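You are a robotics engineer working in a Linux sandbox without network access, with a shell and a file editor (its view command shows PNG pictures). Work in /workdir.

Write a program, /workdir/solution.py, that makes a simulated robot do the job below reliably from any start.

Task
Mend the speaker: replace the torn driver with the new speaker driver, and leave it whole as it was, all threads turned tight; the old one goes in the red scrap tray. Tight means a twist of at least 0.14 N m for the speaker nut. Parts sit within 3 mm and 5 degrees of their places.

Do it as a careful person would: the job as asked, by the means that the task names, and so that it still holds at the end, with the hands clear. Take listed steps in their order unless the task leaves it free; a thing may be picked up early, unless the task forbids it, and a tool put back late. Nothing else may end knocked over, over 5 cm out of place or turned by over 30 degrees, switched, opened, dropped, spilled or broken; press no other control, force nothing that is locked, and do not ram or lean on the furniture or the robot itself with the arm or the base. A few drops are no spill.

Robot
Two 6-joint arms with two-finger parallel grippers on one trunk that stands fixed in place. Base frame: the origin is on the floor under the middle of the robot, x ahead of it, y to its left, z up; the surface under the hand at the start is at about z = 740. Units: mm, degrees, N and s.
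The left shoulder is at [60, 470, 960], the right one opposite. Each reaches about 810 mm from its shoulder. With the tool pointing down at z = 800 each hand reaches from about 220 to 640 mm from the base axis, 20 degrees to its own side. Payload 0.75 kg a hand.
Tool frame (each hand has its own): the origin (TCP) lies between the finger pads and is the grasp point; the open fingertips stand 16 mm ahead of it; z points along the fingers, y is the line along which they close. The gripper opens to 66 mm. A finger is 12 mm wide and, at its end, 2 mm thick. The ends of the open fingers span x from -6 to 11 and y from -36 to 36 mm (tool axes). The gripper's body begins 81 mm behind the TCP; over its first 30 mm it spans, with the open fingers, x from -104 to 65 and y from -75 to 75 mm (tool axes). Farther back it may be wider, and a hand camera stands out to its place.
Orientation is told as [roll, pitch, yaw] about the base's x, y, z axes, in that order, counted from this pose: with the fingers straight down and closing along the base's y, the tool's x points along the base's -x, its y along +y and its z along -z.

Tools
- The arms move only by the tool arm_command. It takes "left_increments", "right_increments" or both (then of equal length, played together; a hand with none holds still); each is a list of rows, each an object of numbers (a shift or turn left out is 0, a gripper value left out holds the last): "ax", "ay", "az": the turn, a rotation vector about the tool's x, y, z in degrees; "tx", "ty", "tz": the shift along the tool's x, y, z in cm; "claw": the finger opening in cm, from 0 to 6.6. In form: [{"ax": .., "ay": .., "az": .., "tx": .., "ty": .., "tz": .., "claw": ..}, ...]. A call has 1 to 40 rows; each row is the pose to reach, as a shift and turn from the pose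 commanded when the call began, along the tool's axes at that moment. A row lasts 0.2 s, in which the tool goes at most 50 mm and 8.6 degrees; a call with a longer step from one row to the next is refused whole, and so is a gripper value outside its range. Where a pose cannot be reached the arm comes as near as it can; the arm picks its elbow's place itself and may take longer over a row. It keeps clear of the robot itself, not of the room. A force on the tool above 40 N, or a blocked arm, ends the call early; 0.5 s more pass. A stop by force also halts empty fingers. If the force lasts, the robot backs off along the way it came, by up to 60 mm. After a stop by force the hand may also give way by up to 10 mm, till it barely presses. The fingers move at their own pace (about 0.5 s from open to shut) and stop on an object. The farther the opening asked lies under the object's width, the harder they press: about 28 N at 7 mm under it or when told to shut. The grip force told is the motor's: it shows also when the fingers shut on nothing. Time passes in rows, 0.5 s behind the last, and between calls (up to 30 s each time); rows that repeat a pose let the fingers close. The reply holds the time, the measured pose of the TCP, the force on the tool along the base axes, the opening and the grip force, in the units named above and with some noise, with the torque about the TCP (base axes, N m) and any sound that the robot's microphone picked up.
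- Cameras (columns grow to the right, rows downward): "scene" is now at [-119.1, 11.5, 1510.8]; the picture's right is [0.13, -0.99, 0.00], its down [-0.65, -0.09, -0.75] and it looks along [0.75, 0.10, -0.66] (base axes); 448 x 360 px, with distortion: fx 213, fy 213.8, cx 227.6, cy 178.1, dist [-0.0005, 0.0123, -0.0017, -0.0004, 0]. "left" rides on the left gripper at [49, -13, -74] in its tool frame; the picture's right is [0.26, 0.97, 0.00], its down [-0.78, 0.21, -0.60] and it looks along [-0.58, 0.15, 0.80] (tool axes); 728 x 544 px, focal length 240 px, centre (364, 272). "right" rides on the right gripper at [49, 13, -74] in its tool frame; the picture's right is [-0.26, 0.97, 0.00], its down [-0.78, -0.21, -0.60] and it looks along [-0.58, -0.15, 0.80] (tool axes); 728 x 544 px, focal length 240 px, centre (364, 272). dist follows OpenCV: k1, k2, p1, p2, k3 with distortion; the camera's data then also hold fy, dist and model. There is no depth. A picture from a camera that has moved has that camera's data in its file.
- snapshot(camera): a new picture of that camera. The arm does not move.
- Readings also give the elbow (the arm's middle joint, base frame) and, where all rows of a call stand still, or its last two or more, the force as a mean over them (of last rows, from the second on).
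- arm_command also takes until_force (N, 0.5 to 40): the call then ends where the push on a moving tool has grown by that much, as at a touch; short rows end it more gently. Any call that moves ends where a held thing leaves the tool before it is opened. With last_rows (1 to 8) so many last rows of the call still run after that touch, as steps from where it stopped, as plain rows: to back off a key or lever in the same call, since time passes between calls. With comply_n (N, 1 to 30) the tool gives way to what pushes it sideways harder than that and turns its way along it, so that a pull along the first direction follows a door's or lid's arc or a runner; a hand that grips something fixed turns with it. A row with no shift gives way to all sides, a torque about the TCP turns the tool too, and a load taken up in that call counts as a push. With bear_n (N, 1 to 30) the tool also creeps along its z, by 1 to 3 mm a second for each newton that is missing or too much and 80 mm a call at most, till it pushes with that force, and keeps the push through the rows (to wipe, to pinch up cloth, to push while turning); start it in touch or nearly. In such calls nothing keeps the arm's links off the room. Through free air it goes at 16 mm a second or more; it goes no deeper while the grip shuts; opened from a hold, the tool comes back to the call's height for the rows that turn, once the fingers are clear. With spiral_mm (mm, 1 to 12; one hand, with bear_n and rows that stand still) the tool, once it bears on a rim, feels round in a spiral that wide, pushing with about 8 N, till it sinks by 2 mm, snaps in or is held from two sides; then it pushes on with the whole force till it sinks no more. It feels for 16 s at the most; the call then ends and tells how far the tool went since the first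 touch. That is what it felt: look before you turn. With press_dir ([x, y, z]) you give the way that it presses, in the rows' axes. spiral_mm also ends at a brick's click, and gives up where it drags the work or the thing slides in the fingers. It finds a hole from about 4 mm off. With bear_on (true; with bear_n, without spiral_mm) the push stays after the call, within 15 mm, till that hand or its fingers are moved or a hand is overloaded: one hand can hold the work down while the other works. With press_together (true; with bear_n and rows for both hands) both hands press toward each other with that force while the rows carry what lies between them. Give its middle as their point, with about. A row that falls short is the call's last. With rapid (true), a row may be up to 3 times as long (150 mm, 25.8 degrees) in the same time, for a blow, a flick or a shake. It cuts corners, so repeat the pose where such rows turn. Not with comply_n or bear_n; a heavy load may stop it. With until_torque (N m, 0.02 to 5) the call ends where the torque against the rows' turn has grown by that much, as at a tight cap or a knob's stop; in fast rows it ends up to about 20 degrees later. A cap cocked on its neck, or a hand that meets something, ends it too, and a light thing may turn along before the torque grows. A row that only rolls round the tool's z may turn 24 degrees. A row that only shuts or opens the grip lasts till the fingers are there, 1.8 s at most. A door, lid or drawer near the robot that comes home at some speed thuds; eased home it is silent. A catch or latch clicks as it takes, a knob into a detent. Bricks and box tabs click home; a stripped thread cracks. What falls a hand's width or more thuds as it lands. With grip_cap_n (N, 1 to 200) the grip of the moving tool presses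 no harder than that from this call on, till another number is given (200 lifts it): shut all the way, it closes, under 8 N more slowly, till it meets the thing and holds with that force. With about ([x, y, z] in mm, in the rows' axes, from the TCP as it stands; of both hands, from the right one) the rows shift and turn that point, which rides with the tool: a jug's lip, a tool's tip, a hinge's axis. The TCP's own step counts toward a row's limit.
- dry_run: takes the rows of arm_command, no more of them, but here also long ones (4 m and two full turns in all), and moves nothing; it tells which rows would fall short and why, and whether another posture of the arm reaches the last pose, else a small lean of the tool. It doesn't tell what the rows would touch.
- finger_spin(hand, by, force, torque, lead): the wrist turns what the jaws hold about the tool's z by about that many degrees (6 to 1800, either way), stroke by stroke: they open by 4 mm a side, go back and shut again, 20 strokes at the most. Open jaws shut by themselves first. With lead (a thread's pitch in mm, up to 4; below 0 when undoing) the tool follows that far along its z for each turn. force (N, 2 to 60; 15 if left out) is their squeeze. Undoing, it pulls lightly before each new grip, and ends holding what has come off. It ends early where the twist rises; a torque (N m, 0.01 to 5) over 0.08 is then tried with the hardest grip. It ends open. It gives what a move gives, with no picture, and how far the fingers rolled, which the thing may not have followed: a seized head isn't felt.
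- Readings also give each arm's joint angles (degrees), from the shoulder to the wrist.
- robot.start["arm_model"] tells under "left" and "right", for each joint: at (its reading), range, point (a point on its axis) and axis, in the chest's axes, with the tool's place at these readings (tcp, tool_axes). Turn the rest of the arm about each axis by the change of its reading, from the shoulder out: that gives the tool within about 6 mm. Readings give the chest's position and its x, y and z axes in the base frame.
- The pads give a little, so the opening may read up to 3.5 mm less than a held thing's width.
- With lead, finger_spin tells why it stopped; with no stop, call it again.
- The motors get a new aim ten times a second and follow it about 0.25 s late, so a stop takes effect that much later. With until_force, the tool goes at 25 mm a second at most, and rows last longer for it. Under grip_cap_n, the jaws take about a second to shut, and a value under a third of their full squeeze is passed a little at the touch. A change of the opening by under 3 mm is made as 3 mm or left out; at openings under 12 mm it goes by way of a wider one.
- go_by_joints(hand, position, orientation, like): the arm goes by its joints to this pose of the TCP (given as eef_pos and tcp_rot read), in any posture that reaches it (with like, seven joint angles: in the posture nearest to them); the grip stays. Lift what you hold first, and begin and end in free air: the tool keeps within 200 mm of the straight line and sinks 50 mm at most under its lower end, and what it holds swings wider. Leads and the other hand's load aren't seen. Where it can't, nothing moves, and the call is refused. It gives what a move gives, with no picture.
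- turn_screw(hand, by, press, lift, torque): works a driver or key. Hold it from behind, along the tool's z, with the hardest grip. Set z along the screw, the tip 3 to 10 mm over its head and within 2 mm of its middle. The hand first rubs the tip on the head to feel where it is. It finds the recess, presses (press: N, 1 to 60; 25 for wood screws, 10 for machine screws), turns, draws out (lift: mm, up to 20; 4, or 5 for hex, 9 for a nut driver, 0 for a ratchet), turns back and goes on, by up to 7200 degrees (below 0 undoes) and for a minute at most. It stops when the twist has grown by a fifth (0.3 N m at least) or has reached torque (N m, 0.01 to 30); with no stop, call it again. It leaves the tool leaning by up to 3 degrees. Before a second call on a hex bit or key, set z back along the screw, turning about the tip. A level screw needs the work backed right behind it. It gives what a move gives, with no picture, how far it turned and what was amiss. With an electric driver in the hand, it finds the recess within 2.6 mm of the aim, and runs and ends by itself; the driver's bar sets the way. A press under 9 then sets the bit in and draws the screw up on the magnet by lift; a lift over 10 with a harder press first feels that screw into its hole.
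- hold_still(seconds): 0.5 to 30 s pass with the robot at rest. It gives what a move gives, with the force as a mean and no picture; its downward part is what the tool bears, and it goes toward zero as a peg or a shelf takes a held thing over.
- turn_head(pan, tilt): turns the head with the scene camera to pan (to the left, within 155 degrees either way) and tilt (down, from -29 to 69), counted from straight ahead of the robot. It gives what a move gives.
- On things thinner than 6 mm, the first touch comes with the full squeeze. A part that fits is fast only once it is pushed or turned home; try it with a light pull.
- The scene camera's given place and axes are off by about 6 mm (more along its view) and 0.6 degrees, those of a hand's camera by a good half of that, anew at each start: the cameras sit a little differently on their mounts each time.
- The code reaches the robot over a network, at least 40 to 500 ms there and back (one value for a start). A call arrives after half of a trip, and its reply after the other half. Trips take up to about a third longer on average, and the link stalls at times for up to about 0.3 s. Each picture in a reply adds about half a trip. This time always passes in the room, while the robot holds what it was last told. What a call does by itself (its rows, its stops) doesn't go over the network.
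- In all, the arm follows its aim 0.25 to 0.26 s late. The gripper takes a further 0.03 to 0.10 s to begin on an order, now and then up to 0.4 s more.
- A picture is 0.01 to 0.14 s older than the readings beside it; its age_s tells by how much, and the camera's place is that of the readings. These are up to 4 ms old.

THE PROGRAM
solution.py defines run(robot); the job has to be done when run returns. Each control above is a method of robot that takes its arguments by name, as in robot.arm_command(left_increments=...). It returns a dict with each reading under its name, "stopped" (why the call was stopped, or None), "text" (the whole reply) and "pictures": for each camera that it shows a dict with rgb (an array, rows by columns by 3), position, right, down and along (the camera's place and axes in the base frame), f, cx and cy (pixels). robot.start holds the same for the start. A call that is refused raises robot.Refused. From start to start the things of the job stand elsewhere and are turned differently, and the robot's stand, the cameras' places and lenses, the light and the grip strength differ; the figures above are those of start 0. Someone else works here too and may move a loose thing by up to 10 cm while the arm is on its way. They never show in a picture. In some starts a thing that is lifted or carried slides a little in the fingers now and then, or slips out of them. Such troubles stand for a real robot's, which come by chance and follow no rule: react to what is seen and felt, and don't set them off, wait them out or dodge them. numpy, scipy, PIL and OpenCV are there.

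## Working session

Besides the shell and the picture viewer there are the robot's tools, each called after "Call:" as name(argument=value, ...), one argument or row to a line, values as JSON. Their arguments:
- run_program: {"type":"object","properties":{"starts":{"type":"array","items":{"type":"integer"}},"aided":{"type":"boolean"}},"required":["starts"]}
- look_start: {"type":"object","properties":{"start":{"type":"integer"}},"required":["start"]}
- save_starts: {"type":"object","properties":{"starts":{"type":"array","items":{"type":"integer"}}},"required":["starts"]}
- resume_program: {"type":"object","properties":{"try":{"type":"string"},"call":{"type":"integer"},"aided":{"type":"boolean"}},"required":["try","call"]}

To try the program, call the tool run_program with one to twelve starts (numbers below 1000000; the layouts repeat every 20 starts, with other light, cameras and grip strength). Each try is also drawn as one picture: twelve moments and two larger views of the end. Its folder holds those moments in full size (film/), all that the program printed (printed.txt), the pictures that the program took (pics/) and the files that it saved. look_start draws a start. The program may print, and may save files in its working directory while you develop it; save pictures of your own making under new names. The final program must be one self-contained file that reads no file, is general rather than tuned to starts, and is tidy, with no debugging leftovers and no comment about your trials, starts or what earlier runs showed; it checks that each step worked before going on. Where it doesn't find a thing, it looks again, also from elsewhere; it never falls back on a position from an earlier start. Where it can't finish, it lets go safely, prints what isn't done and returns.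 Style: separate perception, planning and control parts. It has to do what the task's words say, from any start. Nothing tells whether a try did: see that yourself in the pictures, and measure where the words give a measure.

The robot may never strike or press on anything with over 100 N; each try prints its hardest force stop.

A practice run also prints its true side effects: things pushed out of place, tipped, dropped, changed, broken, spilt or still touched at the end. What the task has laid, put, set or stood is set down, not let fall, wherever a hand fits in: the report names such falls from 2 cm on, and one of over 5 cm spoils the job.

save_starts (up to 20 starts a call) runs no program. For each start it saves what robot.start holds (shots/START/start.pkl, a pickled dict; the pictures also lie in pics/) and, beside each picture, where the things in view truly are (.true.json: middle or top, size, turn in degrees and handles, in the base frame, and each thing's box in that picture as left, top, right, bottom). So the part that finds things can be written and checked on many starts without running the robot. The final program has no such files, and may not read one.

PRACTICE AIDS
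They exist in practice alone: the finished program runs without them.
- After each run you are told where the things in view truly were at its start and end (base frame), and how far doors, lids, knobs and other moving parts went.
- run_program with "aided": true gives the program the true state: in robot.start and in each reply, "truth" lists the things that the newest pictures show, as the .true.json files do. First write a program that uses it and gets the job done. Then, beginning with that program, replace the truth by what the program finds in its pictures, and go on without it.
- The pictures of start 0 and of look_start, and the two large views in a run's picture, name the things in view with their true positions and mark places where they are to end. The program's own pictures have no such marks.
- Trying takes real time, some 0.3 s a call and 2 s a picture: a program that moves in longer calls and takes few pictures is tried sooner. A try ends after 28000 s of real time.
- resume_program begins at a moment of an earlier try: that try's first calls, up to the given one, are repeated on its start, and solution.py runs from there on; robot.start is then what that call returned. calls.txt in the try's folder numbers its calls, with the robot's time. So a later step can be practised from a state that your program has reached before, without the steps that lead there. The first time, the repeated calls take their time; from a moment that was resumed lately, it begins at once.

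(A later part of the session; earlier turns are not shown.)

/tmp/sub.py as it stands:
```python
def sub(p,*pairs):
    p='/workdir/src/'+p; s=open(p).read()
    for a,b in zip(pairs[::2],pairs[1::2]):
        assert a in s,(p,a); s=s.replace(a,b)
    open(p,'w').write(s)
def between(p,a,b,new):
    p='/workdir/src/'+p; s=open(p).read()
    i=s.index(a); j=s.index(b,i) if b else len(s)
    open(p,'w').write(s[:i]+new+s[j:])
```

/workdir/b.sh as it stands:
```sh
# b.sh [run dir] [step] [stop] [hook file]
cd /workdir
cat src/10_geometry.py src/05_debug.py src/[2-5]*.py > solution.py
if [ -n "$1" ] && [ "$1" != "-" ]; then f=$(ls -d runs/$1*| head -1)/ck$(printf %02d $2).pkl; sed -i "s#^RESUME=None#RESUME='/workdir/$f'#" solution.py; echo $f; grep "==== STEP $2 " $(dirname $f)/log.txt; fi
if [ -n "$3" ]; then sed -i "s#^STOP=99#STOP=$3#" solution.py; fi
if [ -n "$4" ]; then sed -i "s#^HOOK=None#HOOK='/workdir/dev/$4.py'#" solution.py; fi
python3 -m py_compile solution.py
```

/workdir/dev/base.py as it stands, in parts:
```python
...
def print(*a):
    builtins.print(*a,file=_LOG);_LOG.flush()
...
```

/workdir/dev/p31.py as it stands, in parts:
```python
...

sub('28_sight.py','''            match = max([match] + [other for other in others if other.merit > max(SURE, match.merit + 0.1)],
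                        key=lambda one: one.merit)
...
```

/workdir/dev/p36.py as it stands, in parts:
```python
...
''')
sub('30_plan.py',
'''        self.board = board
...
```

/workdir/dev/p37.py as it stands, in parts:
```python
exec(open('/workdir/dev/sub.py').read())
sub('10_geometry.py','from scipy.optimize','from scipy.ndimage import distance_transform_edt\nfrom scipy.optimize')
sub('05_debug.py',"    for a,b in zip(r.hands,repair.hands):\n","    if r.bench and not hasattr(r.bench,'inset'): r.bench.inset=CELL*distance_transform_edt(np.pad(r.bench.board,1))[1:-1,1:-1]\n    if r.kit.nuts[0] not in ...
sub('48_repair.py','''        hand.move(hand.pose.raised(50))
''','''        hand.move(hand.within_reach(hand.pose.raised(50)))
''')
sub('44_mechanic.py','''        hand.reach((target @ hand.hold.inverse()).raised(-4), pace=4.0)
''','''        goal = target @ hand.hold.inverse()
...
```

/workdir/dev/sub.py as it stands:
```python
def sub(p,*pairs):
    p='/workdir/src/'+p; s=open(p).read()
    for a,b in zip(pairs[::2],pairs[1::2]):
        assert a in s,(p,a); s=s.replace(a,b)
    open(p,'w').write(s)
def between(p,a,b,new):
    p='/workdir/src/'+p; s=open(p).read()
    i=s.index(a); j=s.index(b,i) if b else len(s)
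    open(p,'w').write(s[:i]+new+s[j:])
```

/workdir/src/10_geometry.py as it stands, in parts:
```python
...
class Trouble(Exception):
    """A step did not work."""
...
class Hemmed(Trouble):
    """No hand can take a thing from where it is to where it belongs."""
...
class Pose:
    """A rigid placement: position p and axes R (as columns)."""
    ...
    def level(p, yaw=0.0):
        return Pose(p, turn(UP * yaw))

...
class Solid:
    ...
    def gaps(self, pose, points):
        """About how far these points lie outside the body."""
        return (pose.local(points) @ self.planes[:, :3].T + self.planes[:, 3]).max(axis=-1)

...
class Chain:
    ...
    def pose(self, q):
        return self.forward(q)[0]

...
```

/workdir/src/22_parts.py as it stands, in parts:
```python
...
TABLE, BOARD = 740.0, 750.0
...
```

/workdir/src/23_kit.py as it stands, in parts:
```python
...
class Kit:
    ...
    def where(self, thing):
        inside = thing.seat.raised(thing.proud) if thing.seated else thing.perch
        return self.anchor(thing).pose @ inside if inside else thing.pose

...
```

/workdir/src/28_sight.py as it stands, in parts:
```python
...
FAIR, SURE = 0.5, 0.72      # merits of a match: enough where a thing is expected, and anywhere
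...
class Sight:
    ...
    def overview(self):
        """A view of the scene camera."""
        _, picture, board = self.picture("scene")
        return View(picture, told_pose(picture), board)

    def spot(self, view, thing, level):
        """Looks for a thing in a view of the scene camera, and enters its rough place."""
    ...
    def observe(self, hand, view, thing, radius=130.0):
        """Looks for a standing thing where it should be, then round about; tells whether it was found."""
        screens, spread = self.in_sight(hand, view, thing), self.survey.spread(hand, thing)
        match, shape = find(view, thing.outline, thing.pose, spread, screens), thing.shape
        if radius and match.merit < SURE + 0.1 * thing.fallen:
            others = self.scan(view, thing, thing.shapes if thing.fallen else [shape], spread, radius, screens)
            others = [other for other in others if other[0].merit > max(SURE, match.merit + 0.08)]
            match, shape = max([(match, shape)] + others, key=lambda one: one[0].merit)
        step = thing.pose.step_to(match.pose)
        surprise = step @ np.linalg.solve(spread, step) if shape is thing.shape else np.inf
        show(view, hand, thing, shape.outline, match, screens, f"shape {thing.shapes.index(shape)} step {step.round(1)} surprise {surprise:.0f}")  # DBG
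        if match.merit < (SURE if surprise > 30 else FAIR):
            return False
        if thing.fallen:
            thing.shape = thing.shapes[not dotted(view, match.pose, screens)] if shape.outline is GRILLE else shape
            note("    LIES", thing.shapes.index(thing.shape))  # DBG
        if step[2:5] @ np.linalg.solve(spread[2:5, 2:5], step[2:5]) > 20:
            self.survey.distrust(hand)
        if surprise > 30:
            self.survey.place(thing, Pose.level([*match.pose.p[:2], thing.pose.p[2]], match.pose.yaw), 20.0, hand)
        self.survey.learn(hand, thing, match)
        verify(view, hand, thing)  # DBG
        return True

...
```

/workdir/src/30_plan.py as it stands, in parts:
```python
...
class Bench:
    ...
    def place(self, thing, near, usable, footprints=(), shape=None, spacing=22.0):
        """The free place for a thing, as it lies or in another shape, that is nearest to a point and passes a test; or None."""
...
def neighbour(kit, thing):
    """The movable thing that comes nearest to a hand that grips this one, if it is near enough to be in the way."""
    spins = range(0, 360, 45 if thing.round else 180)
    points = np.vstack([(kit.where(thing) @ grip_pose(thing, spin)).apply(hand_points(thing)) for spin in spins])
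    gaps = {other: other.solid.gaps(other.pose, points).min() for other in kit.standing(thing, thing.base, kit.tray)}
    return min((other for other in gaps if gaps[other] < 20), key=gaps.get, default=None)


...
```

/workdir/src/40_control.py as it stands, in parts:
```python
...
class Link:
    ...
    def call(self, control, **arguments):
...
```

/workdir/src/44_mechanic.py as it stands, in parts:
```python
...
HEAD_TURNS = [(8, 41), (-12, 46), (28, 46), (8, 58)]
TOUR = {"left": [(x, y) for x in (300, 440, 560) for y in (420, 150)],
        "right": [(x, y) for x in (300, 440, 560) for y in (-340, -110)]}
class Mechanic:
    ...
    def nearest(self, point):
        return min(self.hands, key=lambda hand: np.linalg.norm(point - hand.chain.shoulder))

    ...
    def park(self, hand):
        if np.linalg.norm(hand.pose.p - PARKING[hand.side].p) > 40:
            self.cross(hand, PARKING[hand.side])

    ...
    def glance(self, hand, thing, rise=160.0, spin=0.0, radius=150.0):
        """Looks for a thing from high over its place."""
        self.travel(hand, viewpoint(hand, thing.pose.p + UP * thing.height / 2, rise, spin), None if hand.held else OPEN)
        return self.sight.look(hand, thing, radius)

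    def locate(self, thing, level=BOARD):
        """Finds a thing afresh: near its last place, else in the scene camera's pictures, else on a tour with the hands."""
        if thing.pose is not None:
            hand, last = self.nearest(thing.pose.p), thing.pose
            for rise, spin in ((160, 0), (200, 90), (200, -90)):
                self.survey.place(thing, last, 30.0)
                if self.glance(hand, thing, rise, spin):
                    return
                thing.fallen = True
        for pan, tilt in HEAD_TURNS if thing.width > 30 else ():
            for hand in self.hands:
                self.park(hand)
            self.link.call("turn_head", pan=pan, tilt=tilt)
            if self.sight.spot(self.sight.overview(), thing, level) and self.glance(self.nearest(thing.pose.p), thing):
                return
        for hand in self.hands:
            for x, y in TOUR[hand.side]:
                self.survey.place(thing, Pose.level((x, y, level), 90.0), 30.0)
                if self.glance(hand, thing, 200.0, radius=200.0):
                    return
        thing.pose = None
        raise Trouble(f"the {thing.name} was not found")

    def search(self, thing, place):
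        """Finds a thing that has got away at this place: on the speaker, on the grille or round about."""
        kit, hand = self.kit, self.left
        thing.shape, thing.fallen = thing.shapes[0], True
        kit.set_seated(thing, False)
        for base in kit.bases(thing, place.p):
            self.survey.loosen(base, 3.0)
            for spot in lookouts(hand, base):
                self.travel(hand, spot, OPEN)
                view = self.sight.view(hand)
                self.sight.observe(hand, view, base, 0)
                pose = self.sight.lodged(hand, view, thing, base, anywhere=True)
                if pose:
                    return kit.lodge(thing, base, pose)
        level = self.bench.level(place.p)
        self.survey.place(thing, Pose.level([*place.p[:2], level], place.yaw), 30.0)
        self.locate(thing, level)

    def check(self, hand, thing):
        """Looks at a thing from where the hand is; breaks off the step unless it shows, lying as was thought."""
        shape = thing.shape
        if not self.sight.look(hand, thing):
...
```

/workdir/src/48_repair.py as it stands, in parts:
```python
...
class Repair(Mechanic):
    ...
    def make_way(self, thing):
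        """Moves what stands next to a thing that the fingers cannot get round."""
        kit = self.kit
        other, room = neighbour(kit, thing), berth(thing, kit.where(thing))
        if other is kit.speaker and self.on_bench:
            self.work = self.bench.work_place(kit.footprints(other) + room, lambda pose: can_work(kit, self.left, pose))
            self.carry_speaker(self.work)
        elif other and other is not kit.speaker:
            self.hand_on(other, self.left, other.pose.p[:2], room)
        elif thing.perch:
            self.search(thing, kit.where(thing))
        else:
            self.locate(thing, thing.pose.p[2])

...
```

```bash
cd /workdir; cat src/40_control.py src/26_survey.py
```

```text
# =============================================================================
# Control: one arm
# =============================================================================

JOINT_PLAY = np.array([0.30, 0.74, 0.22, 0.18, 0.18, 0.35])      # degrees that friction holds a joint back
JOINT_STIFFNESS = np.radians([60, 200, 180, 70, 55, 20])         # N m a degree
MOMENT = 4300.0                                                  # the most that an arm lifts, in N mm about its shoulder
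QUIVER_PHASES = np.radians([0, 90, 90, 180, 270, 45])


def eased(count):
    """Shares of a way that start and end gently."""
    shares = np.arange(1, count + 1) / count
    return 0.5 * shares + 0.5 * shares ** 2 * (3 - 2 * shares)


class Link:
    """The robot's controls; notes from the sounds in their replies whether the grille is latched."""

    def __init__(self, robot):
        self.robot, self.start, self.latched = robot, robot.start, True

    def call(self, control, **arguments):
        try:
            reply = getattr(self.robot, control)(**arguments)
        except self.robot.Refused as refusal:
            raise Trouble(f"a call was refused ({refusal})") from refusal
        for sound in re.findall(r"\b(snap|pop)\b", reply["text"]):
            self.latched = sound == "snap"
        return reply


class Hand:
    """Moves one arm. Poses given to it are true ones: it allows for the joints' misreading,
    for their friction and for their giving way under a load."""

    def __init__(self, link, side):
        self.link, self.side = link, side
        self.chain = Chain(link.start, side)
        self.q = np.array(link.start[side + "_joint angles"], float)[Chain.JOINTS]
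        self.offset = np.zeros(6)   # true joint angles less the read ones
        self.lag = np.zeros(6)      # commanded joint angles less the read ones
        self.lift = 0.0             # upward force that the hand is to exert
        self.friction = 1.0         # how much more than usual the joints stick in this posture
        self.held = None            # the thing in the fingers
        self.hold = None            # and its pose in the tool's frame
        self.partner = None         # the other hand
        self.absorb(link.start)
        self.from_camera = told_pose(link.start["pictures"][side]).inverse() @ self.pose

    def take_angles(self, tool, rough):
        """The tool's pose is told more finely than the joint angles, so these are worked out from it."""
        exact = self.chain.solve(tool, rough)
        q = rough if exact is None or np.abs(exact - rough).max() > 1.5 else exact
        self.lag, self.q = self.lag - (q - self.q), q

    def absorb_picture(self, picture):
        self.take_angles(told_pose(picture) @ self.from_camera, self.q)

    def absorb(self, reply):
        """Takes over the readings of a reply."""
        side = self.side
        axes = Rotation.from_euler("xyz", reply[side + "_tcp_rot"], degrees=True).as_matrix()
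        self.take_angles(Pose(reply[side + "_eef_pos"], axes @ TOOL_DOWN),
                         np.array(reply[side + "_joint angles"], float)[Chain.JOINTS])
        self.opening = float(reply[side + "_grip_width"])
        self.force = np.array(reply[side + "_force"], float)
        self.torque = np.array(reply[side + "_ft_torque"], float)
        self.stopped, self.text = reply["stopped"], reply["text"]
        if "commanded pose" in self.text:
            self.lag = np.zeros(6)

    @property
    def pose(self):
        return self.chain.pose(self.q + self.offset)

    @property
    def pads(self):
        """The point between the middles of the pads."""
        return self.pose.apply([PAD, 0, 0])

    @property
    def twist(self):
        """The torque that the last joint exerts clockwise, seen from above, with its friction."""
        return float(-self.torque @ self.chain.pose(self.q).R[:, 2])

    @property
    def overlap(self):
        """How far the fingertips reach down past the top of the held thing."""
        return self.held.height - self.hold.local([PAD, 0, FINGERTIP])[2]

    @property
    def leeway(self):
        """The room to leave under the hand: a light thing may slide down to the fingertips."""
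        return max(14.0, self.overlap if self.held and self.held.weight < LIGHT else 0.0)

    def hang(self, pose):
        """How far the hand in this pose, with what it holds, reaches down from the TCP."""
        points = self.hold.apply(np.vstack([self.held.outline.points, np.zeros(3)])) if self.held else np.zeros((1, 3))
        return max(FINGERTIP, -(points @ pose.R[2]).min())

    def give(self, q):
        """The lag with which the joints exert one newton upward."""
        return np.degrees(self.chain.forward(q)[1][2]) / 1000 / JOINT_STIFFNESS

    def sag(self, q):
        return self.lift * self.give(q)

    def rows(self, commands, opening=None):
        """Rows for arm_command that lead through these commanded joint angles."""
        start = self.chain.pose(self.q + self.lag).inverse()
        rows = []
        for q in commands:
            step = start @ self.chain.pose(q)
            row = dict(zip(("tx", "ty", "tz", "ax", "ay", "az"),
                           map(float, np.r_[step.p / 10, turn_vector(step.R)])))
            if opening is not None:
                row["claw"] = float(np.clip(opening, 0, OPEN)) / 10
            rows.append(row)
        return rows

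    def spaced(self, commands, scale):
        """Splits steps that are too long for one row; rapid rows may be longer by a scale."""
        result, last = [], self.q + self.lag
        for q in commands:
            step = self.chain.pose(last).step_to(self.chain.pose(q))
            count = int(max(np.linalg.norm(step[:3]) / 44, np.linalg.norm(step[3:]) / 7.8,
                            np.abs(q - last).max() / 12) / scale) + 1
            result += [last + (q - last) * k / count for k in range(1, count + 1)]
            last = q
        return result

    def send(self, commands, opening=None, **options):
        """Plays commanded joint angles; False if the robot stopped before their end."""
        commands = self.spaced(commands, 3.0 if "rapid" in options else 1.0)
        for first in range(0, len(commands), 40):
            part = commands[first:first + 40]
            reply = self.link.call("arm_command", **{self.side + "_increments": self.rows(part, opening)}, **options)
            self.lag = part[-1] - self.q
            self.absorb(reply)
            self.partner.absorb(reply)
            note(f"  {self.side[0]} #{calls()} t={reply['time']} n={len(part)} p={self.pose.p.round(1)} q6={self.q[5]:.0f} lag={self.lag.round(1)} F={self.force} T={self.torque} w={self.opening} g={reply[self.side + '_grasp_force']} {options or ''} {extra(reply)} {brief(reply)}")  # DBG
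            if self.held and ("left the tool" in self.text or self.opening < self.held.width - 7):
                thing, self.held, self.lift = self.held, None, 0.0
                raise Slipped(thing, self.pose @ self.hold)
            if "out of reach" in self.text:
                short, self.lag = np.abs(self.lag).max(), self.sag(self.q)
                if short > 6:
                    raise Trouble(f"the {self.side} arm could not go its way")
            if self.stopped:
                break
        return not self.stopped

    def within_reach(self, pose):
        """This pose, drawn towards the shoulder as far as the arm's length and strength need it."""
        wrist = self.chain.wrist(pose)
        too_far = np.linalg.norm(wrist[:2]) - np.sqrt(max(STRETCH ** 2 - wrist[2] ** 2, 0.0))
        if self.held:
            too_far = max(too_far, np.linalg.norm((pose.p - self.chain.shoulder)[:2]) - MOMENT / self.held.weight)
        return pose.shifted(-unit(wrist * [1, 1, 0]) * max(too_far, 0.0))

    def path(self, goals, pace):
        """Read joint angles, about pace mm apart, along the straight ways from pose to pose."""
        start, q, path = self.pose, self.q + self.offset, []
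        for goal in goals:
            near = np.abs(start.step_to(goal)[3:]).max() < 15 and np.linalg.norm(goal.p - start.p) < 100
            end = self.chain.solve(goal, q) if near else self.chain.posture(goal)
            if self.chain.slack(end) < 0:
                raise Trouble(f"the {self.side} hand cannot reach {goal.p.round()}")
            count = int(np.ceil(1.3 * max(np.linalg.norm(goal.p - start.p) / pace, np.abs(end - q).max() / 7, 0.5)))
            for share in eased(count):
                seed = q + (end - q) * share
                straight = self.chain.solve(Pose(start.p + (goal.p - start.p) * share, self.chain.pose(seed).R), seed)
                usable = self.chain.slack(straight) > 0 and np.abs(straight - seed).max() < 40
                path.append((straight if usable else seed) - self.offset)
            start, q = goal, end
        return path

    def led(self, path):
        """Commands that make the joints follow a path: each leads by its friction's play."""
        commands, last, lead = [], self.q, np.clip(self.lag - self.sag(self.q), -JOINT_PLAY, JOINT_PLAY)
        for q in path:
            moving = np.abs(q - last) > 0.03
            lead, last = np.where(moving, np.sign(q - last) * JOINT_PLAY, lead), np.where(moving, q, last)
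            commands.append(q + self.sag(q) + lead)
        return commands

    def reach(self, *goals, pace=30.0, opening=None):
        """Goes straight from pose to pose; the hand may touch something on the way."""
        if not self.send(self.led(self.path(goals, pace)), opening):
            raise Trouble(f"the {self.side} hand was stopped")

    def move(self, *goals, pace=30.0, opening=None):
        """The same through free air, where the joints cannot lag by much."""
        self.reach(*goals, pace=pace, opening=opening)
        sag = self.sag(self.q)
        self.lag = sag + np.clip(self.lag - sag, -2.2 * JOINT_PLAY, 2.2 * JOINT_PLAY)
        self.friction = 1.0

    def quivering(self, steps):
        """Commands for steps of joint angles, upward force and strength of quiver.

        Quivering frees the joints of their friction: they come to rest at their command, and yield to what guides them.
        """
        return [q + force * self.give(q) + strength * self.friction * JOINT_PLAY * np.sin(np.pi / 3 * k + QUIVER_PHASES)
                for k, (q, force, strength) in enumerate(steps)]

    def glide(self, goal, pace=1.6, calming=16, lift=None):
        """Goes to a pose quivering, changes there to exerting this upward force, and calms down."""
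        steps = [(q, self.lift, 1.7) for q in self.path([goal], pace)]
        end = steps[-1][0]
        if lift is not None:
            steps += [(end, force, 1.7) for force in np.linspace(self.lift, lift, 9)]
            self.lift = lift
        steps += [(end, self.lift, strength) for strength in (*np.linspace(1.7, 0.65, calming), 0, 0)]
        if not self.send(self.quivering(steps)):
            raise Trouble(f"the {self.side} hand was stopped")

    def learn_rest(self, kept):
        """At rest in free air, puts most of the lag that is left down to where the command truly stands."""
        sag = self.sag(self.q)
        self.lag = sag + kept * (self.lag - sag)

    def settle(self, goal, tolerance=1.0, pace=8.0):
        """Comes to rest at a pose, quivering harder as long as it falls short."""
        for attempt, kept in enumerate((0.2, 0.5, 0.5, 0.6)):
            self.friction = max(self.friction, 1 + 0.2 * (attempt - 1))
            self.glide(goal, pace)
            error = self.pose.step_to(goal)
            if error[2] < -9:
                raise Trouble(f"the {self.side} hand has come down on something")
            self.learn_rest(kept)
            note(f"    settle {error.round(1)}")  # DBG
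            if np.linalg.norm(error[:2]) < tolerance + 0.7 * attempt and abs(error[2]) < 1.8 + 0.2 * attempt:
                break

    def bear(self, lift, rows=3):
        """Changes the upward force that the hand exerts where it is."""
        before = self.sag(self.q)
        self.lift = lift
        change = self.sag(self.q) - before
        if not self.send([self.q + self.lag + change * (k + 1) / rows for k in range(rows)]):
            self.lift = self.partner.lift = 0.0
            raise Trouble(f"the {self.side} hand was stopped")

    def over(self, centre, angle):
        """Read joint angles with the tool upright, its pads round a point and its last joint at this angle."""
        q = np.r_[self.q[:5], angle] + self.offset
        axes = self.chain.pose(q).R
        axes = turn(np.degrees(np.cross(axes[:, 2], -UP))) @ axes
        return self.chain.solve(Pose(centre - PAD * axes[:, 0], axes), q) - self.offset

    def arc(self, centre, angle, pace):
        """The way, in steps of about pace degrees, on which the tool turns round a point to this angle."""
        angles = np.linspace(self.q[5], angle, int(abs(angle - self.q[5]) / pace) + 2)
        return [self.over(centre, step) for step in angles[1:]]

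    def spin(self, centre, angle, hop=None, **options):
        """Turns the tool briskly round a point and calms down; False if it was stopped.

        With a hop, the tool turns that much higher up and comes down only then.
        """
        path = self.arc(centre + UP * (hop or 0), angle, 21.0)
        calming = len(path)
        if hop is not None:
            path += [self.over(centre + UP * hop * max(share, 0), angle) for share in np.linspace(0.75, -2, 12)]
            calming = 12
        strengths = [*[1.7] * (len(path) - calming), *np.linspace(1.7, 0.65, calming), 0, 0, 0]
        steps = zip(path + path[-1:] * 3, [self.lift] * len(strengths), np.outer(strengths, [1, 1, 1, 1, 1, 0]))
        return self.send(self.quivering(steps), rapid=True, **options)

    def roll(self, centre, angle, pace, rest=0, **options):
        """Turns the tool steadily round a point and rests for some rows; False if it was stopped."""
        path = self.arc(centre, angle, pace)
        return self.send([q + self.sag(q) for q in path + path[-1:] * rest], **options)

    def grip(self, opening):
        self.send([self.q + self.lag] * 2, opening)


# =============================================================================
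# Perception: keeping track of the things and of the arms' misreading
# =============================================================================

MISREADING = np.array([1.5, 1.5, 2.0, 3.0, 3.0, 2.5])    # of each joint, in degrees
DRIFT = np.array([0.012, 0.015, 0.015, 0.02, 0.02, 0.015])  # its change over a degree of travel
LEVEL = [0, 1, 5]                                        # the steps open to a thing that stands
FIT_ERROR = np.array([0.25, 0.25, 0.6, 0.4, 0.4, 0.1])   # of a match, at the thing's top
SIZE_ERROR = 0.0025                                      # of the angle, in radians, that a thing spans


class Survey:
    """A Kalman filter over each joint's misreading and each standing thing's x, y and yaw.

    Things stand level on known heights, so each look at one also tells how the arm is misread.
    """

    def __init__(self, hands, things):
        self.hands, self.things = hands, things
        self.slots = {hand: 6 * k + np.arange(6) for k, hand in enumerate(hands)}
        self.slots.update({thing: 6 * len(hands) + 3 * k + np.arange(3) for k, thing in enumerate(things)})
        self.doubt = np.diag(np.r_[np.tile(MISREADING ** 2, len(hands)), np.zeros(3 * len(things))])
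        self.postures = {hand: hand.q.copy() for hand in hands}

    def follow(self, hand):
        """Allows for the misreading having changed with the posture."""
        travel = np.abs(hand.q - self.postures[hand])
        travel[1:5] += 0.5 * travel[1:].max()
        slot = self.slots[hand]
        self.doubt[slot, slot] += DRIFT ** 2 * travel
        self.postures[hand] = hand.q.copy()

    def distrust(self, hand):
        """Allows for the misreading being other than was thought."""
        slot = self.slots[hand]
        self.doubt[slot, slot] += 0.3 * MISREADING ** 2

    def carried(self, hand, point):
        """The step that each degree of misreading gives to a point that rides with the hand."""
        tool, jacobian = hand.chain.forward(hand.q + hand.offset)
        jacobian[:3] += np.radians(np.cross(jacobian[3:].T, point - tool.p).T)
        slopes = np.zeros((6, len(self.doubt)))
        slopes[:, self.slots[hand]] = jacobian
        return slopes

    def apparent(self, hand, thing):
        """How each unknown moves the thing as the hand's camera sees it."""
        slopes = -self.carried(hand, thing.pose.p)
        slopes[LEVEL, self.slots[thing]] = 1.0
        return slopes

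    def spread(self, hand, thing):
        """The covariance of the step from where the camera should see the thing to where it does."""
        slopes, errors = self.apparent(hand, thing), np.diag(FIT_ERROR)
        errors[:3, 3:] = np.radians(np.cross(errors[3:, 3:], -0.8 * thing.height * UP).T)
        sight = thing.pose.p - hand.pose.apply(nominal_mount(hand.side).p)
        depth = np.r_[sight * np.linalg.norm(sight) * SIZE_ERROR / thing.half.max(), 0, 0, 0]
        return slopes @ self.doubt @ slopes.T + errors @ errors.T + np.outer(depth, depth)

    def place(self, thing, pose, error, hand=None):
        """Starts a thing afresh at a pose, which may have been told by a hand."""
        thing.pose = Pose.level(pose.p, pose.yaw)
        change = np.eye(len(self.doubt))
        change[self.slots[thing]] = self.carried(hand, pose.p)[LEVEL] if hand else 0.0
        self.doubt = change @ self.doubt @ change.T
        self.loosen(thing, error)

    def face(self, thing, yaw):
        """Of a long thing's two like ends, counts as its front the one that points nearer to yaw."""
        thing.pose = Pose.level(thing.pose.p, yaw + wrap(thing.pose.yaw - yaw, 180.0))

    def loosen(self, thing, error):
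        """Allows for the thing having shifted by about error mm, and turned to match."""
        slot = self.slots[thing]
        self.doubt[slot, slot] += np.square([error, error, 0.0 if thing.round else min(0.7 * error, 20.0)])

    def swing(self, thing, pivot, angle):
        """Allows for the thing having turned by about this angle round a point."""
        step = angle * np.r_[np.radians(np.cross(UP, thing.pose.p - pivot))[:2], 1.0]
        self.doubt[np.ix_(self.slots[thing], self.slots[thing])] += np.outer(step, step)

    def learn(self, hand, thing, match):
        """Takes in a match from the picture that this hand has just taken."""
        seen = hand.pose.inverse() @ match.pose
        total = np.zeros(len(self.doubt))
        for _ in range(3):
            slopes = self.apparent(hand, thing)
            step = thing.pose.step_to(hand.pose @ seen) + slopes @ total
            gain = self.doubt @ slopes.T @ np.linalg.inv(np.eye(6) + match.weight @ self.spread(hand, thing))
            change = gain @ (match.weight @ step + match.pull) - total
            self.shift(change)
            total += change
        self.doubt -= gain @ match.weight @ slopes @ self.doubt
        self.doubt = (self.doubt + self.doubt.T) / 2

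    def shift(self, change):
        for hand in self.hands:
            hand.offset = hand.offset + change[self.slots[hand]]
        for thing in self.things:
            if thing.pose is not None:
                x, y, yaw = change[self.slots[thing]]
                thing.pose = thing.pose.moved(np.array([x, y, 0, 0, 0, yaw]))
```

```bash
cd /workdir; python3 - <<'E'
import glob,re
rows=[]
for f in sorted(glob.glob('runs/0[23]*/log.txt')):
    L=open(f).read().split('\n')
    for i,l in enumerate(L):
        if 'LIES' in l:
            for j in range(i-1,max(i-4,0),-1):
                m=re.match(r'SEE (\d+) (\w) (.*?) n=(\d+) share=([\d.]+)(.*)',L[j])
                if m:
                    n=int(m[4]);s=float(m[5]);rows.append((s*n/(n+6),f.split('/')[1],m[1],m[3],n,m[6][:70],l.strip()));break
rows.sort()
print(len(rows))
for r in rows[:25]: print(round(r[0],2),*r[1:])
E
```

```text
35
0.5 038_start121 28 clamp plate 160  shape 0 step [  4.8 -44.1   7.3  -0.3  -0.5  -6.7] surprise 12 LIES 0
0.63 039_start157 22 new driver 68  shape 0 step [-0.5  0.5  0.3 -0.1  0.6  0.1] surprise 2 LIES 0
0.68 035_start93 52 new driver 28  shape 1 step [-1.1 -3.3 -9.5 -0.6 -0.   1.1] surprise 8 LIES 1
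0.68 039_start157 7 new driver 66  shape 0 step [-15.7   1.5  -0.7  -1.    1.3   1.3] surprise 2 LIES 0
0.7 036_start116 29 nut 21  shape 0 step [-12.7  22.4  -0.6  -0.    0.    0. ] surprise 1 LIES 0
0.71 038_start126 27 nut 28  shape 0 step [-93.5 -48.1 -20.6   0.    0.1  -0. ] surprise 15 LIES 0
0.71 035_start93 53 new driver 60  shape 1 step [ 0.4 -0.9 -0.3 -0.8 -0.8  0.8] surprise 8 LIES 1
0.73 038_start135 63 nut 27  shape 0 step [-1.1 -0.3 -1.4 -0.1 -0.   0. ] surprise 2 LIES 0
0.75 036_start116 68 nut 29  shape 0 step [-0.7  0.3  0.6  0.   0.  -0. ] surprise 0 LIES 0
0.75 038_start135 64 nut 29  shape 0 step [-1.  -0.1  0.9  0.  -0.  -0.1] surprise 2 LIES 0
0.75 035_start93 58 new driver 68  shape 0 step [-0.5 -0.  -0.5 -0.2  0.1  0. ] surprise 2 LIES 0
0.76 038_start129 62 nut 27  shape 0 step [-2.6  1.2 -2.6  0.1  0.1 -0.1] surprise 2 LIES 0
0.79 036_start116 67 nut 27  shape 0 step [ 0.8  0.1 -2.2 -0.1 -0.   0. ] surprise 0 LIES 0
0.79 038_start126 72 nut 31  shape 0 step [ 1.7  0.7  0.4  0.4  0.  -0. ] surprise 1 LIES 0
0.8 038_start129 63 nut 29  shape 0 step [-0.1  0.5  0.7  0.1  0.   0. ] surprise 1 LIES 0
0.81 038_start126 73 nut 30  shape 0 step [ 0.4 -0.4  0.2  0.4  0.8 -0. ] surprise 3 LIES 0
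0.81 036_start107 78 grille 82  shape 0 step [21.3  0.6 -0.8 -0.4 -0.2 -1.3] surprise 2 LIES 0
0.81 035_start93 51 new driver 31  shape 1 step [ 20.9 -18.1  -7.   -0.2   0.2 130.8] surprise inf LIES 1
0.82 038_start129 20 nut 28  shape 0 step [ 2.3  6.7  5.8  0.1 -0.6 -0.3] surprise 0 LIES 0
0.82 038_start135 62 nut 28  shape 0 step [  6.   -4.1 -24.9   0.1  -0.1  -0. ] surprise 4 LIES 0
0.83 039_start148 37 clamp plate 233  shape 0 step [24.7 -4.8 -0.  -0.2 -0.  -4.8] surprise 1 LIES 0
0.85 035_start93 56 new driver 67  shape 0 step [ 0.4  5.3  0.8 -0.1  0.   0. ] surprise 0 LIES 0
0.87 039_start148 51 torn driver 66  shape 0 step [-1.1 -0.2  0.7 -0.1 -0.1 -0. ] surprise 0 LIES 0
0.88 039_start142 33 clamp plate 231  shape 0 step [ 6.9  1.5 -0.5  0.2  0.   1. ] surprise 0 LIES 0
0.88 035_start93 57 new driver 68  shape 0 step [ 0.  -0.9  0.4 -0.3 -0.   0. ] surprise 0 LIES 0
```

```bash
cd /workdir; cp -r src src_bak11; python3 - <<'E'
exec(open('/workdir/dev/sub.py').read())
sub('28_sight.py','if match.merit < (SURE if surprise > 30 else FAIR):','if match.merit < (SURE if surprise > 30 else FAIR + 0.1 * thing.fallen):')
between('44_mechanic.py','    def locate(self, thing, level=BOARD):','    def search(self','''    def find_near(self, thing):
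        """Looks for a thing round its last place, from several sides; tells whether it was found."""
        hand, last = self.nearest(thing.pose.p), thing.pose
        for rise, spin in ((160, 0), (200, 90), (200, -90)):
            self.survey.place(thing, last, 30.0)
            if self.glance(hand, thing, rise, spin):
                return True
            thing.fallen = True
        return False

    def find_anywhere(self, thing, level):
        """Looks for a thing in the scene camera's pictures, then on a tour with the hands."""
        for pan, tilt in HEAD_TURNS if thing.width > 30 else ():
            for hand in self.hands:
                self.park(hand)
            self.link.call("turn_head", pan=pan, tilt=tilt)
            if self.sight.spot(self.sight.overview(), thing, level) and self.glance(self.nearest(thing.pose.p), thing):
                return
        for hand in self.hands:
            for x, y in TOUR[hand.side]:
                self.survey.place(thing, Pose.level((x, y, level), 90.0), 30.0)
                if self.glance(hand, thing, 200.0, radius=200.0):
                    return
        thing.pose = None
        raise Trouble(f"the {thing.name} was not found")

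    def locate(self, thing, level=BOARD):
        """Finds a thing afresh."""
        if thing.pose is None or not self.find_near(thing):
            self.find_anywhere(thing, level)

''')
sub('44_mechanic.py','''place.yaw), 30.0)
        self.locate(thing, level)
''','''place.yaw), 30.0)
        if not self.find_near(thing):
            if not thing.round and neighbour(kit, thing):       # it may stand on edge against that
                raise Hemmed(thing)
            self.find_anywhere(thing, level)
''')
sub('48_repair.py','''that the fingers cannot get round."""''','''that the fingers cannot get round, and finds the thing again."""''',
'''        elif thing.perch:
            self.search(thing, kit.where(thing))''','''        if thing.perch:
            self.search(thing, kit.where(thing))''')
E
sed -n '/def find_near/,/def check/p' src/44_mechanic.py; grep -n "class Trouble" -A32 src/10_geometry.py
echo "DROPS=[('plate','speaker',60,-35,-25,95),('plate','speaker',20,-38,-5,95),('plate','grille',-20,38,0,90),('plate','speaker',100,0,-5,95),('plate','speaker',10,40,5,95)]" > dev/drops.txt; sh b.sh 039_start143 10 9 hdrop
```

```text
    def find_near(self, thing):
        """Looks for a thing round its last place, from several sides; tells whether it was found."""
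        hand, last = self.nearest(thing.pose.p), thing.pose
        for rise, spin in ((160, 0), (200, 90), (200, -90)):
            self.survey.place(thing, last, 30.0)
            if self.glance(hand, thing, rise, spin):
                return True
            thing.fallen = True
        return False

    def find_anywhere(self, thing, level):
        """Looks for a thing in the scene camera's pictures, then on a tour with the hands."""
        for pan, tilt in HEAD_TURNS if thing.width > 30 else ():
            for hand in self.hands:
                self.park(hand)
            self.link.call("turn_head", pan=pan, tilt=tilt)
            if self.sight.spot(self.sight.overview(), thing, level) and self.glance(self.nearest(thing.pose.p), thing):
                return
        for hand in self.hands:
            for x, y in TOUR[hand.side]:
                self.survey.place(thing, Pose.level((x, y, level), 90.0), 30.0)
                if self.glance(hand, thing, 200.0, radius=200.0):
                    return
        thing.pose = None
        raise Trouble(f"the {thing.name} was not found")

    def locate(self, thing, level=BOARD):
        """Finds a thing afresh."""
        if thing.pose is None or not self.find_near(thing):
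            self.find_anywhere(thing, level)

    def search(self, thing, place):
        """Finds a thing that has got away at this place: on the speaker, on the grille or round about."""
        kit, hand = self.kit, self.left
        thing.shape, thing.fallen = thing.shapes[0], True
        kit.set_seated(thing, False)
        for base in kit.bases(thing, place.p):
            self.survey.loosen(base, 3.0)
            for spot in lookouts(hand, base):
                self.travel(hand, spot, OPEN)
                view = self.sight.view(hand)
                self.sight.observe(hand, view, base, 0)
                pose = self.sight.lodged(hand, view, thing, base, anywhere=True)
                if pose:
                    return kit.lodge(thing, base, pose)
        level = self.bench.level(place.p)
        self.survey.place(thing, Pose.level([*place.p[:2], level], place.yaw), 30.0)
        if not self.find_near(thing):
            if not thing.round and neighbour(kit, thing):       # it may stand on edge against that
                raise Hemmed(thing)
            self.find_anywhere(thing, level)

    def check(self, hand, thing):
23:class Trouble(Exception):
24-    """A step did not work."""
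25-
26-
27-class Slipped(Trouble):
28-    """A thing has left the fingers at this place."""
29-
30-    def __init__(self, thing, place):
31-        super().__init__(f"the {thing.name} slipped out of the fingers")
32-        self.thing, self.place = thing, place
33-
34-
35-class Strayed(Trouble):
36-    """A thing does not show where it was thought to be."""
37-
38-    def __init__(self, thing):
39-        super().__init__(f"the {thing.name} was not where it had been")
40-        self.thing = thing
41-
42-
43-class Hemmed(Trouble):
44-    """No hand can take a thing from where it is to where it belongs."""
45-
46-    def __init__(self, thing):
47-        super().__init__(f"the {thing.name} is out of reach")
48-        self.thing = thing
49-
50-
51-def unit(v):
52-    v = np.asarray(v, float)
53-    return v / np.maximum(np.linalg.norm(v, axis=-1, keepdims=True), 1e-12)
54-
55-
runs/039_start143/ck10.pkl
==== STEP 10 fitting the clamp plate call 280 real 860 cpu 44
```

Call:
resume_program(
  try="039_start143",
  call=280,
  aided=true,
)

```text
start 143: the program ran to its end; ended at 1093 s after 99 calls; force stops 0; side effects: none; picture: runs/041_start143/film.png
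truly, at the start (base frame, mm): speaker body middle [476.0, 279.0, 789.0], turned -107.0 degrees; speaker driver middle [308.0, 161.0, 763.0], turned -125.0 degrees; speaker grille middle [476.0, 279.0, 817.0], turned -107.0 degrees; red scrap tray top [390.0, -284.0, 744.0], turned -111.0 degrees; work board middle [463.0, 148.0, 745.0], turned -92.0 degrees; speaker leaflet middle [637.0, 141.0, 883.0], turned -92.0 degrees; scrap tray middle [390.0, -284.0, 750.0], turned -111.0 degrees
truly, at the end (base frame, mm): speaker body middle [305.0, 338.0, 789.0], turned -90.0 degrees; speaker driver middle [305.0, 365.0, 798.0], turned -90.0 degrees; speaker driver middle [305.0, 311.0, 798.0], turned -3.0 degrees; driver clamp middle [425.0, 137.0, 771.0], turned -96.0 degrees; speaker nut middle [262.0, 222.0, 756.0], turned -104.0 degrees; speaker nut middle [244.0, 36.0, 756.0], turned -106.0 degrees; speaker grille middle [476.0, 88.0, 771.0], turned -90.0 degrees; torn driver middle [392.0, -283.0, 757.0], turned -141.0 degrees; red scrap tray top [391.0, -283.0, 744.0], turned -111.0 degrees; scrap tray middle [391.0, -283.0, 750.0], turned -111.0 degrees; speaker leaflet middle [637.0, 141.0, 883.0], turned -92.0 degrees; work board middle [464.0, 148.0, 745.0], turned -92.0 degrees
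The speaker is mended and the torn driver lies in the scrap tray.
```

```bash
cd /workdir; grep -n "TROUBLE\|====\|SEE" runs/041*/log.txt | cut -c1-170
```

```text
1:==== DROP 0 plate speaker 60 -35 -25 call 280
3:SEE 51 l clamp plate n=209 share=1.00 shape 0 step [-0.8  1.6 -3.2  0.3  0.3 -0.1] surprise 6
6:SEE 52 l clamp plate n=174 share=1.00 shape 0 step [ 0.2  0.1 -1.4  0.2 -0.  -0.1] surprise 3
13:SEE 53 l clamp plate n=172 share=0.98 held [-0.1 -0.  -0.   0.  -0.2  0.1]
18:TROUBLE the clamp plate slipped out of the fingers 
22:SEE 54 l speaker n=159 share=0.89 shape 0 step [ 0.9 -2.8  3.4 -0.8 -0.4  0.2] surprise 6
24:SEE 55 l clamp plate n=139 share=0.48 part on speaker [-1.1  0.  -6.5  1.8  2.1  0.1]
26:SEE 56 l speaker n=141 share=0.99 shape 0 step [-0.3  2.  -1.   0.3 -0.1 -0. ] surprise 7
28:SEE 57 l clamp plate n=101 share=0.55 part on speaker [ 42.  -73.3 -56.2  17.2   6.   -6.9]
30:SEE 58 l grille n=92 share=0.92 shape 0 step [ 0.3  0.9  0.8 -0.   0.  -0.5] surprise 0
32:SEE 59 l clamp plate n=140 share=0.31 part on grille [ 34.3  42.2 -10.2 -28.4  -8.2  -3.3]
34:SEE 60 l grille n=48 share=0.88 shape 0 step [-0.3  0.3  0.3  0.1 -0.1 -0. ] surprise 1
36:SEE 61 l clamp plate n=76 share=0.45 part on grille [ 48.4 -78.1  66.7  -5.1   4.6  -2.9]
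39:SEE 62 l clamp plate n=189 share=0.42 shape 0 step [ 35.5 -18.5  14.1  -0.7  -1.3  20.2] surprise 36
42:SEE 63 l clamp plate n=200 share=0.28 shape 0 step [ 40.8 -20.6  -0.3   0.2   0.1  20.4] surprise 4
45:SEE 64 l clamp plate n=203 share=0.35 shape 0 step [ 34.  -16.8  12.9  -0.4  -0.7  20.4] surprise 16
46:TROUBLE the clamp plate is out of reach 
48:SEE 65 l speaker n=158 share=0.92 shape 0 step [-2.6  4.9  3.1  1.5  1.   0.5] surprise 15
51:SEE 66 l speaker n=154 share=0.95 shape 0 step [-0.5 -0.7 -0.1  0.1  0.6 -0.3] surprise 6
64:SEE 67 l speaker n=156 share=0.65 held [-0.5  0.  -0.   0.  -0.5  0. ]
67:SEE 68 l speaker n=156 share=0.74 held [-0.1  0.  -0.1 -0.1 -0.1  0. ]
73:SEE 69 l speaker n=149 share=0.95 shape 0 step [-0.4  1.8  1.1  0.9  0.3 -0.1] surprise 4
77:SEE 70 l clamp plate n=196 share=0.40 shape 0 step [ 38.9 -23.5  14.6  -0.7  -1.3  20.7] surprise 38
80:SEE 71 l clamp plate n=184 share=0.29 shape 0 step [ 44.7 -26.4   0.8  -0.2  -0.3  20.8] surprise 4
83:SEE 72 l clamp plate n=141 share=0.36 shape 0 step [ 43.3 -26.2  -3.1   0.    0.1  22.9] surprise 5
88:SEE 73 l clamp plate n=164 share=0.36 shape 0 step [ -8.5 -19.1   1.9  -0.4  -0.5   1. ] surprise 2
93:SEE 74 l clamp plate n=164 share=0.41 shape 0 step [ -7.5 -20.9   1.7  -0.6  -0.6   1.1] surprise 3
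98:SEE 75 l clamp plate n=159 share=0.35 shape 0 step [-11.1 -19.    1.6  -0.4  -0.3   1.7] surprise 2
103:SEE 76 l clamp plate n=151 share=0.30 shape 0 step [-14.4 -24.4   1.3  -0.    0.    3.3] surprise 2
106:SEE 77 l clamp plate n=115 share=0.06 shape 0 step [ 7.8  4.4  0.7 -0.  -0.1 -1.5] surprise 0
109:SEE 78 l clamp plate n=118 share=0.19 shape 0 step [-21.   89.3 -12.4   1.1   0.5 -48.3] surprise 26
112:SEE 79 l clamp plate n=214 share=0.09 shape 0 step [-57.3  -3.7  12.7  -0.3  -0.9  -0.5] surprise 17
115:SEE 80 l clamp plate n=161 share=0.34 shape 0 step [-14.4 -21.4   6.    0.2  -0.4  -3.5] surprise 4
118:SEE 81 l clamp plate n=208 share=0.12 shape 0 step [ 17.2 -92.1  -6.    0.2   0.6  14.2] surprise 12
121:SEE 82 l clamp plate n=195 share=0.18 shape 0 step [  2.7 -11.5   5.9  -0.6  -0.5  -2.2] surprise 2
125:SEE 83 r clamp plate n=162 share=0.10 shape 0 step [ 19.9  22.2  11.2   0.8  -0.7 -54.2] surprise 27
128:SEE 84 r clamp plate n=164 share=0.13 shape 0 step [-69.3  39.    8.9   0.6  -0.1  -0.2] surprise 17
131:SEE 85 r clamp plate n=236 share=0.08 shape 0 step [-24.1  38.4  13.5   0.5  -0.7 -22.1] surprise 25
134:SEE 86 r clamp plate n=0 share=0.00 shape 0 step [0. 0. 0. 0. 0. 0.] surprise 0
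137:SEE 87 r clamp plate n=194 share=0.08 shape 0 step [15.5 68.5  1.8  0.1 -0.1 -2.5] surprise 6
140:SEE 88 r clamp plate n=197 share=0.13 shape 0 step [-7.7 50.1 -0.7  0.2  0.1 -2.5] surprise 3
141:TROUBLE the clamp plate was not found 
142:TROUBLE the clamp plate is out of reach 
143:TROUBLE the clamp plate is out of reach 
144:TROUBLE the clamp plate is out of reach 
145:TROUBLE the clamp plate is out of reach 
146:TROUBLE the clamp plate is out of reach 
147:==== RESULT 0 the clamp plate is out of reach
```

View /workdir/runs/041_start143/film.png

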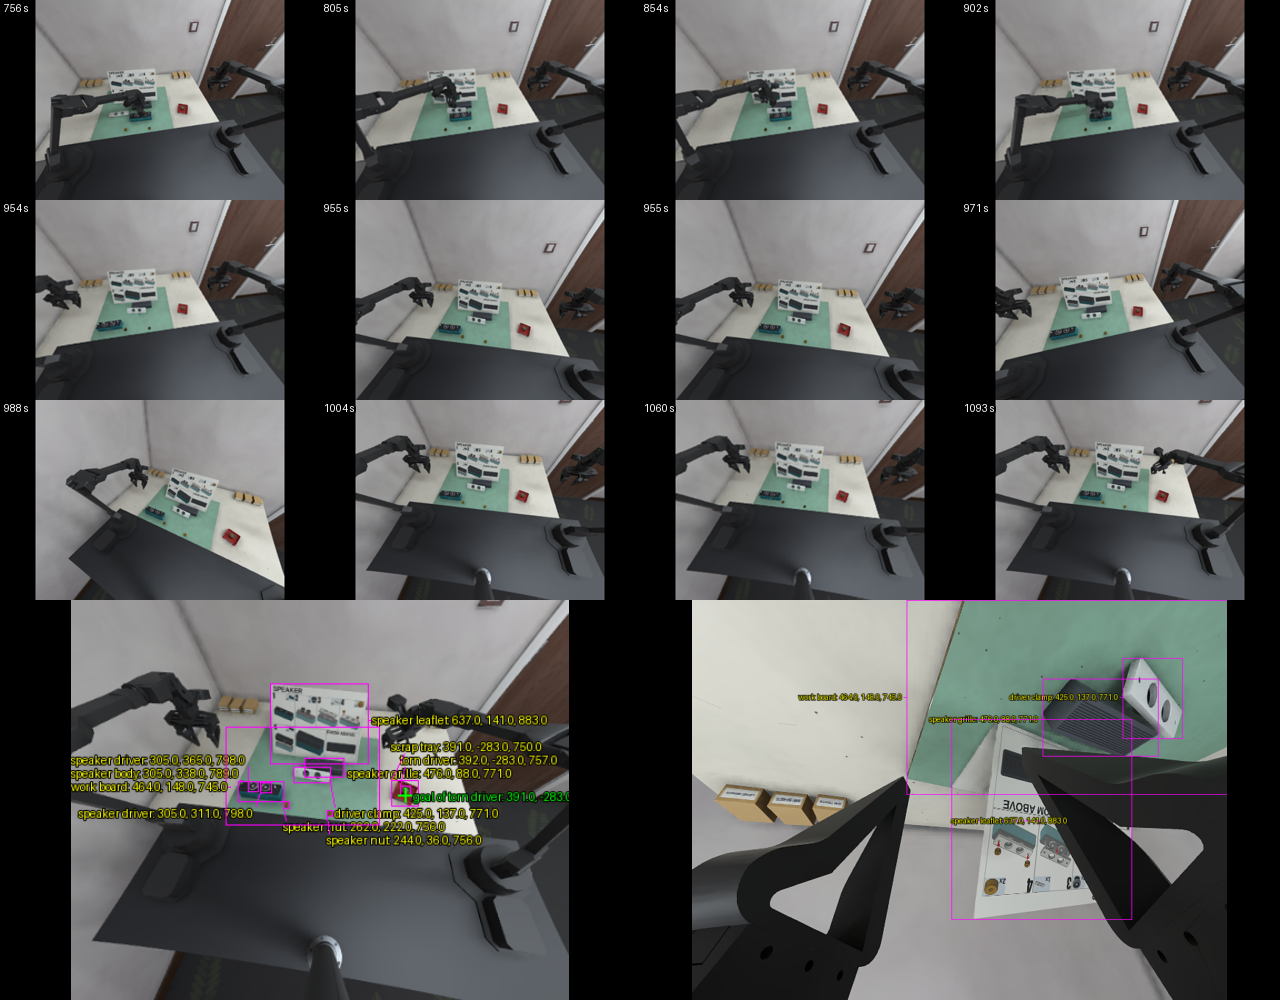

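```bash
cd /workdir; python3 - <<'E'
exec(open('/workdir/dev/sub.py').read())
sub('48_repair.py','''        if thing.perch:
            self.search(thing, kit.where(thing))''','''        if thing.perch or thing.fallen:
            self.search(thing, kit.where(thing))''')
sub('30_plan.py','if gaps[other] < 20)','if gaps[other] < 25)')
E
sh b.sh 039_start143 10 9 hdrop
```

```text
runs/039_start143/ck10.pkl
==== STEP 10 fitting the clamp plate call 280 real 860 cpu 44
```

Call:
resume_program(
  try="039_start143",
  call=280,
  aided=true,
)

```text
start 143: the program ran to its end; ended at 1088 s after 110 calls; force stops 1, the hardest at 53 N; side effects: none; picture: runs/042_start143/film.png
truly, at the start (base frame, mm): speaker body middle [476.0, 279.0, 789.0], turned -107.0 degrees; speaker driver middle [308.0, 161.0, 763.0], turned -125.0 degrees; speaker grille middle [476.0, 279.0, 817.0], turned -107.0 degrees; red scrap tray top [390.0, -284.0, 744.0], turned -111.0 degrees; work board middle [463.0, 148.0, 745.0], turned -92.0 degrees; speaker leaflet middle [637.0, 141.0, 883.0], turned -92.0 degrees; scrap tray middle [390.0, -284.0, 750.0], turned -111.0 degrees
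truly, at the end (base frame, mm): speaker body middle [343.0, 98.0, 789.0], turned -85.0 degrees; speaker driver middle [341.0, 125.0, 798.0], turned -86.0 degrees; speaker driver middle [346.0, 71.0, 798.0], turned 1.0 degrees; driver clamp middle [386.0, 108.0, 772.0], turned -85.0 degrees; speaker nut middle [262.0, 222.0, 756.0], turned -104.0 degrees; speaker nut middle [244.0, 35.0, 756.0], turned -106.0 degrees; speaker grille middle [474.0, 88.0, 771.0], turned -89.0 degrees; torn driver middle [392.0, -283.0, 757.0], turned -141.0 degrees; red scrap tray top [391.0, -283.0, 744.0], turned -111.0 degrees; work board middle [464.0, 148.0, 745.0], turned -92.0 degrees; speaker leaflet middle [637.0, 141.0, 883.0], turned -92.0 degrees; scrap tray middle [391.0, -283.0, 750.0], turned -111.0 degrees
The speaker is mended and the torn driver lies in the scrap tray.
```

```bash
cd /workdir; grep -n "TROUBLE\|====\|SEE.*clamp" runs/042*/log.txt | cut -c1-170
```

```text
1:==== DROP 0 plate speaker 60 -35 -25 call 280
3:SEE 51 l clamp plate n=203 share=1.00 shape 0 step [-0.7  1.5 -3.1  0.3  0.3 -0.1] surprise 6
6:SEE 52 l clamp plate n=174 share=1.00 shape 0 step [ 0.1  0.4 -1.1  0.2 -0.  -0.2] surprise 3
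13:SEE 53 l clamp plate n=174 share=0.98 held [ 0.1  0.  -0.  -0.2 -0.2 -0.3]
18:TROUBLE the clamp plate slipped out of the fingers 
24:SEE 55 l clamp plate n=122 share=0.94 part on speaker [ 36.3 -44.3 -47.2  42.3  -0.3  -0.2]
46:SEE 58 l clamp plate n=200 share=0.86 held [-1.7  2.5 -2.1 -2.6 -1.9 -1.4]
48:TROUBLE the clamp plate did not come up 
52:SEE 59 l clamp plate n=201 share=0.97 held [-1.3 -0.4 -6.1  0.2 -4.2  0.4]
57:==== RESULT 0 None
58:==== DROP 1 plate speaker 20 -38 -5 call 318
61:SEE 60 l clamp plate n=211 share=1.00 shape 0 step [-1.8 -0.4 -1.2  0.3  0.3 -0.1] surprise 1
65:SEE 61 l clamp plate n=171 share=0.99 shape 0 step [ 0.  -0.5  0.   0.1 -0.2 -0.1] surprise 1
79:SEE 62 l clamp plate n=172 share=0.98 held [ 0.4  0.  -0.5 -0.1 -0.2  0.2]
84:TROUBLE the clamp plate slipped out of the fingers 
90:SEE 64 l clamp plate n=139 share=0.49 part on speaker [-2.4 -0.1 -4.6  1.   2.6 -0.1]
94:SEE 66 l clamp plate n=136 share=0.53 part on speaker [-1.2 -0.  -4.6  2.4  5.4  0.2]
98:SEE 68 l clamp plate n=44 share=0.48 part on grille [ 52.2 108.   48.1 -12.1  32.7  24.5]
102:SEE 70 l clamp plate n=112 share=0.50 part on grille [ 22.   86.5  11.9 -15.1 -20.2  -6.3]
105:SEE 71 l clamp plate n=91 share=0.15 shape 0 step [-9.1 -4.3 -0.1 -0.1  0.1  6.8] surprise 0
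108:SEE 72 l clamp plate n=56 share=0.38 shape 0 step [-27.8 -18.9  -3.5   0.1   0.2  10.2] surprise 3
111:SEE 73 l clamp plate n=138 share=0.25 shape 0 step [-3.8 -6.2  4.9 -0.2 -0.2 -5. ] surprise 2
112:TROUBLE the clamp plate is out of reach 
129:TROUBLE a finger has come down on the speaker 
144:TROUBLE a finger has come down on the speaker 
147:TROUBLE the clamp plate is out of reach 
162:TROUBLE a finger has come down on the speaker 
177:TROUBLE a finger has come down on the speaker 
180:TROUBLE the clamp plate is out of reach 
181:==== RESULT 1 the clamp plate is out of reach
```

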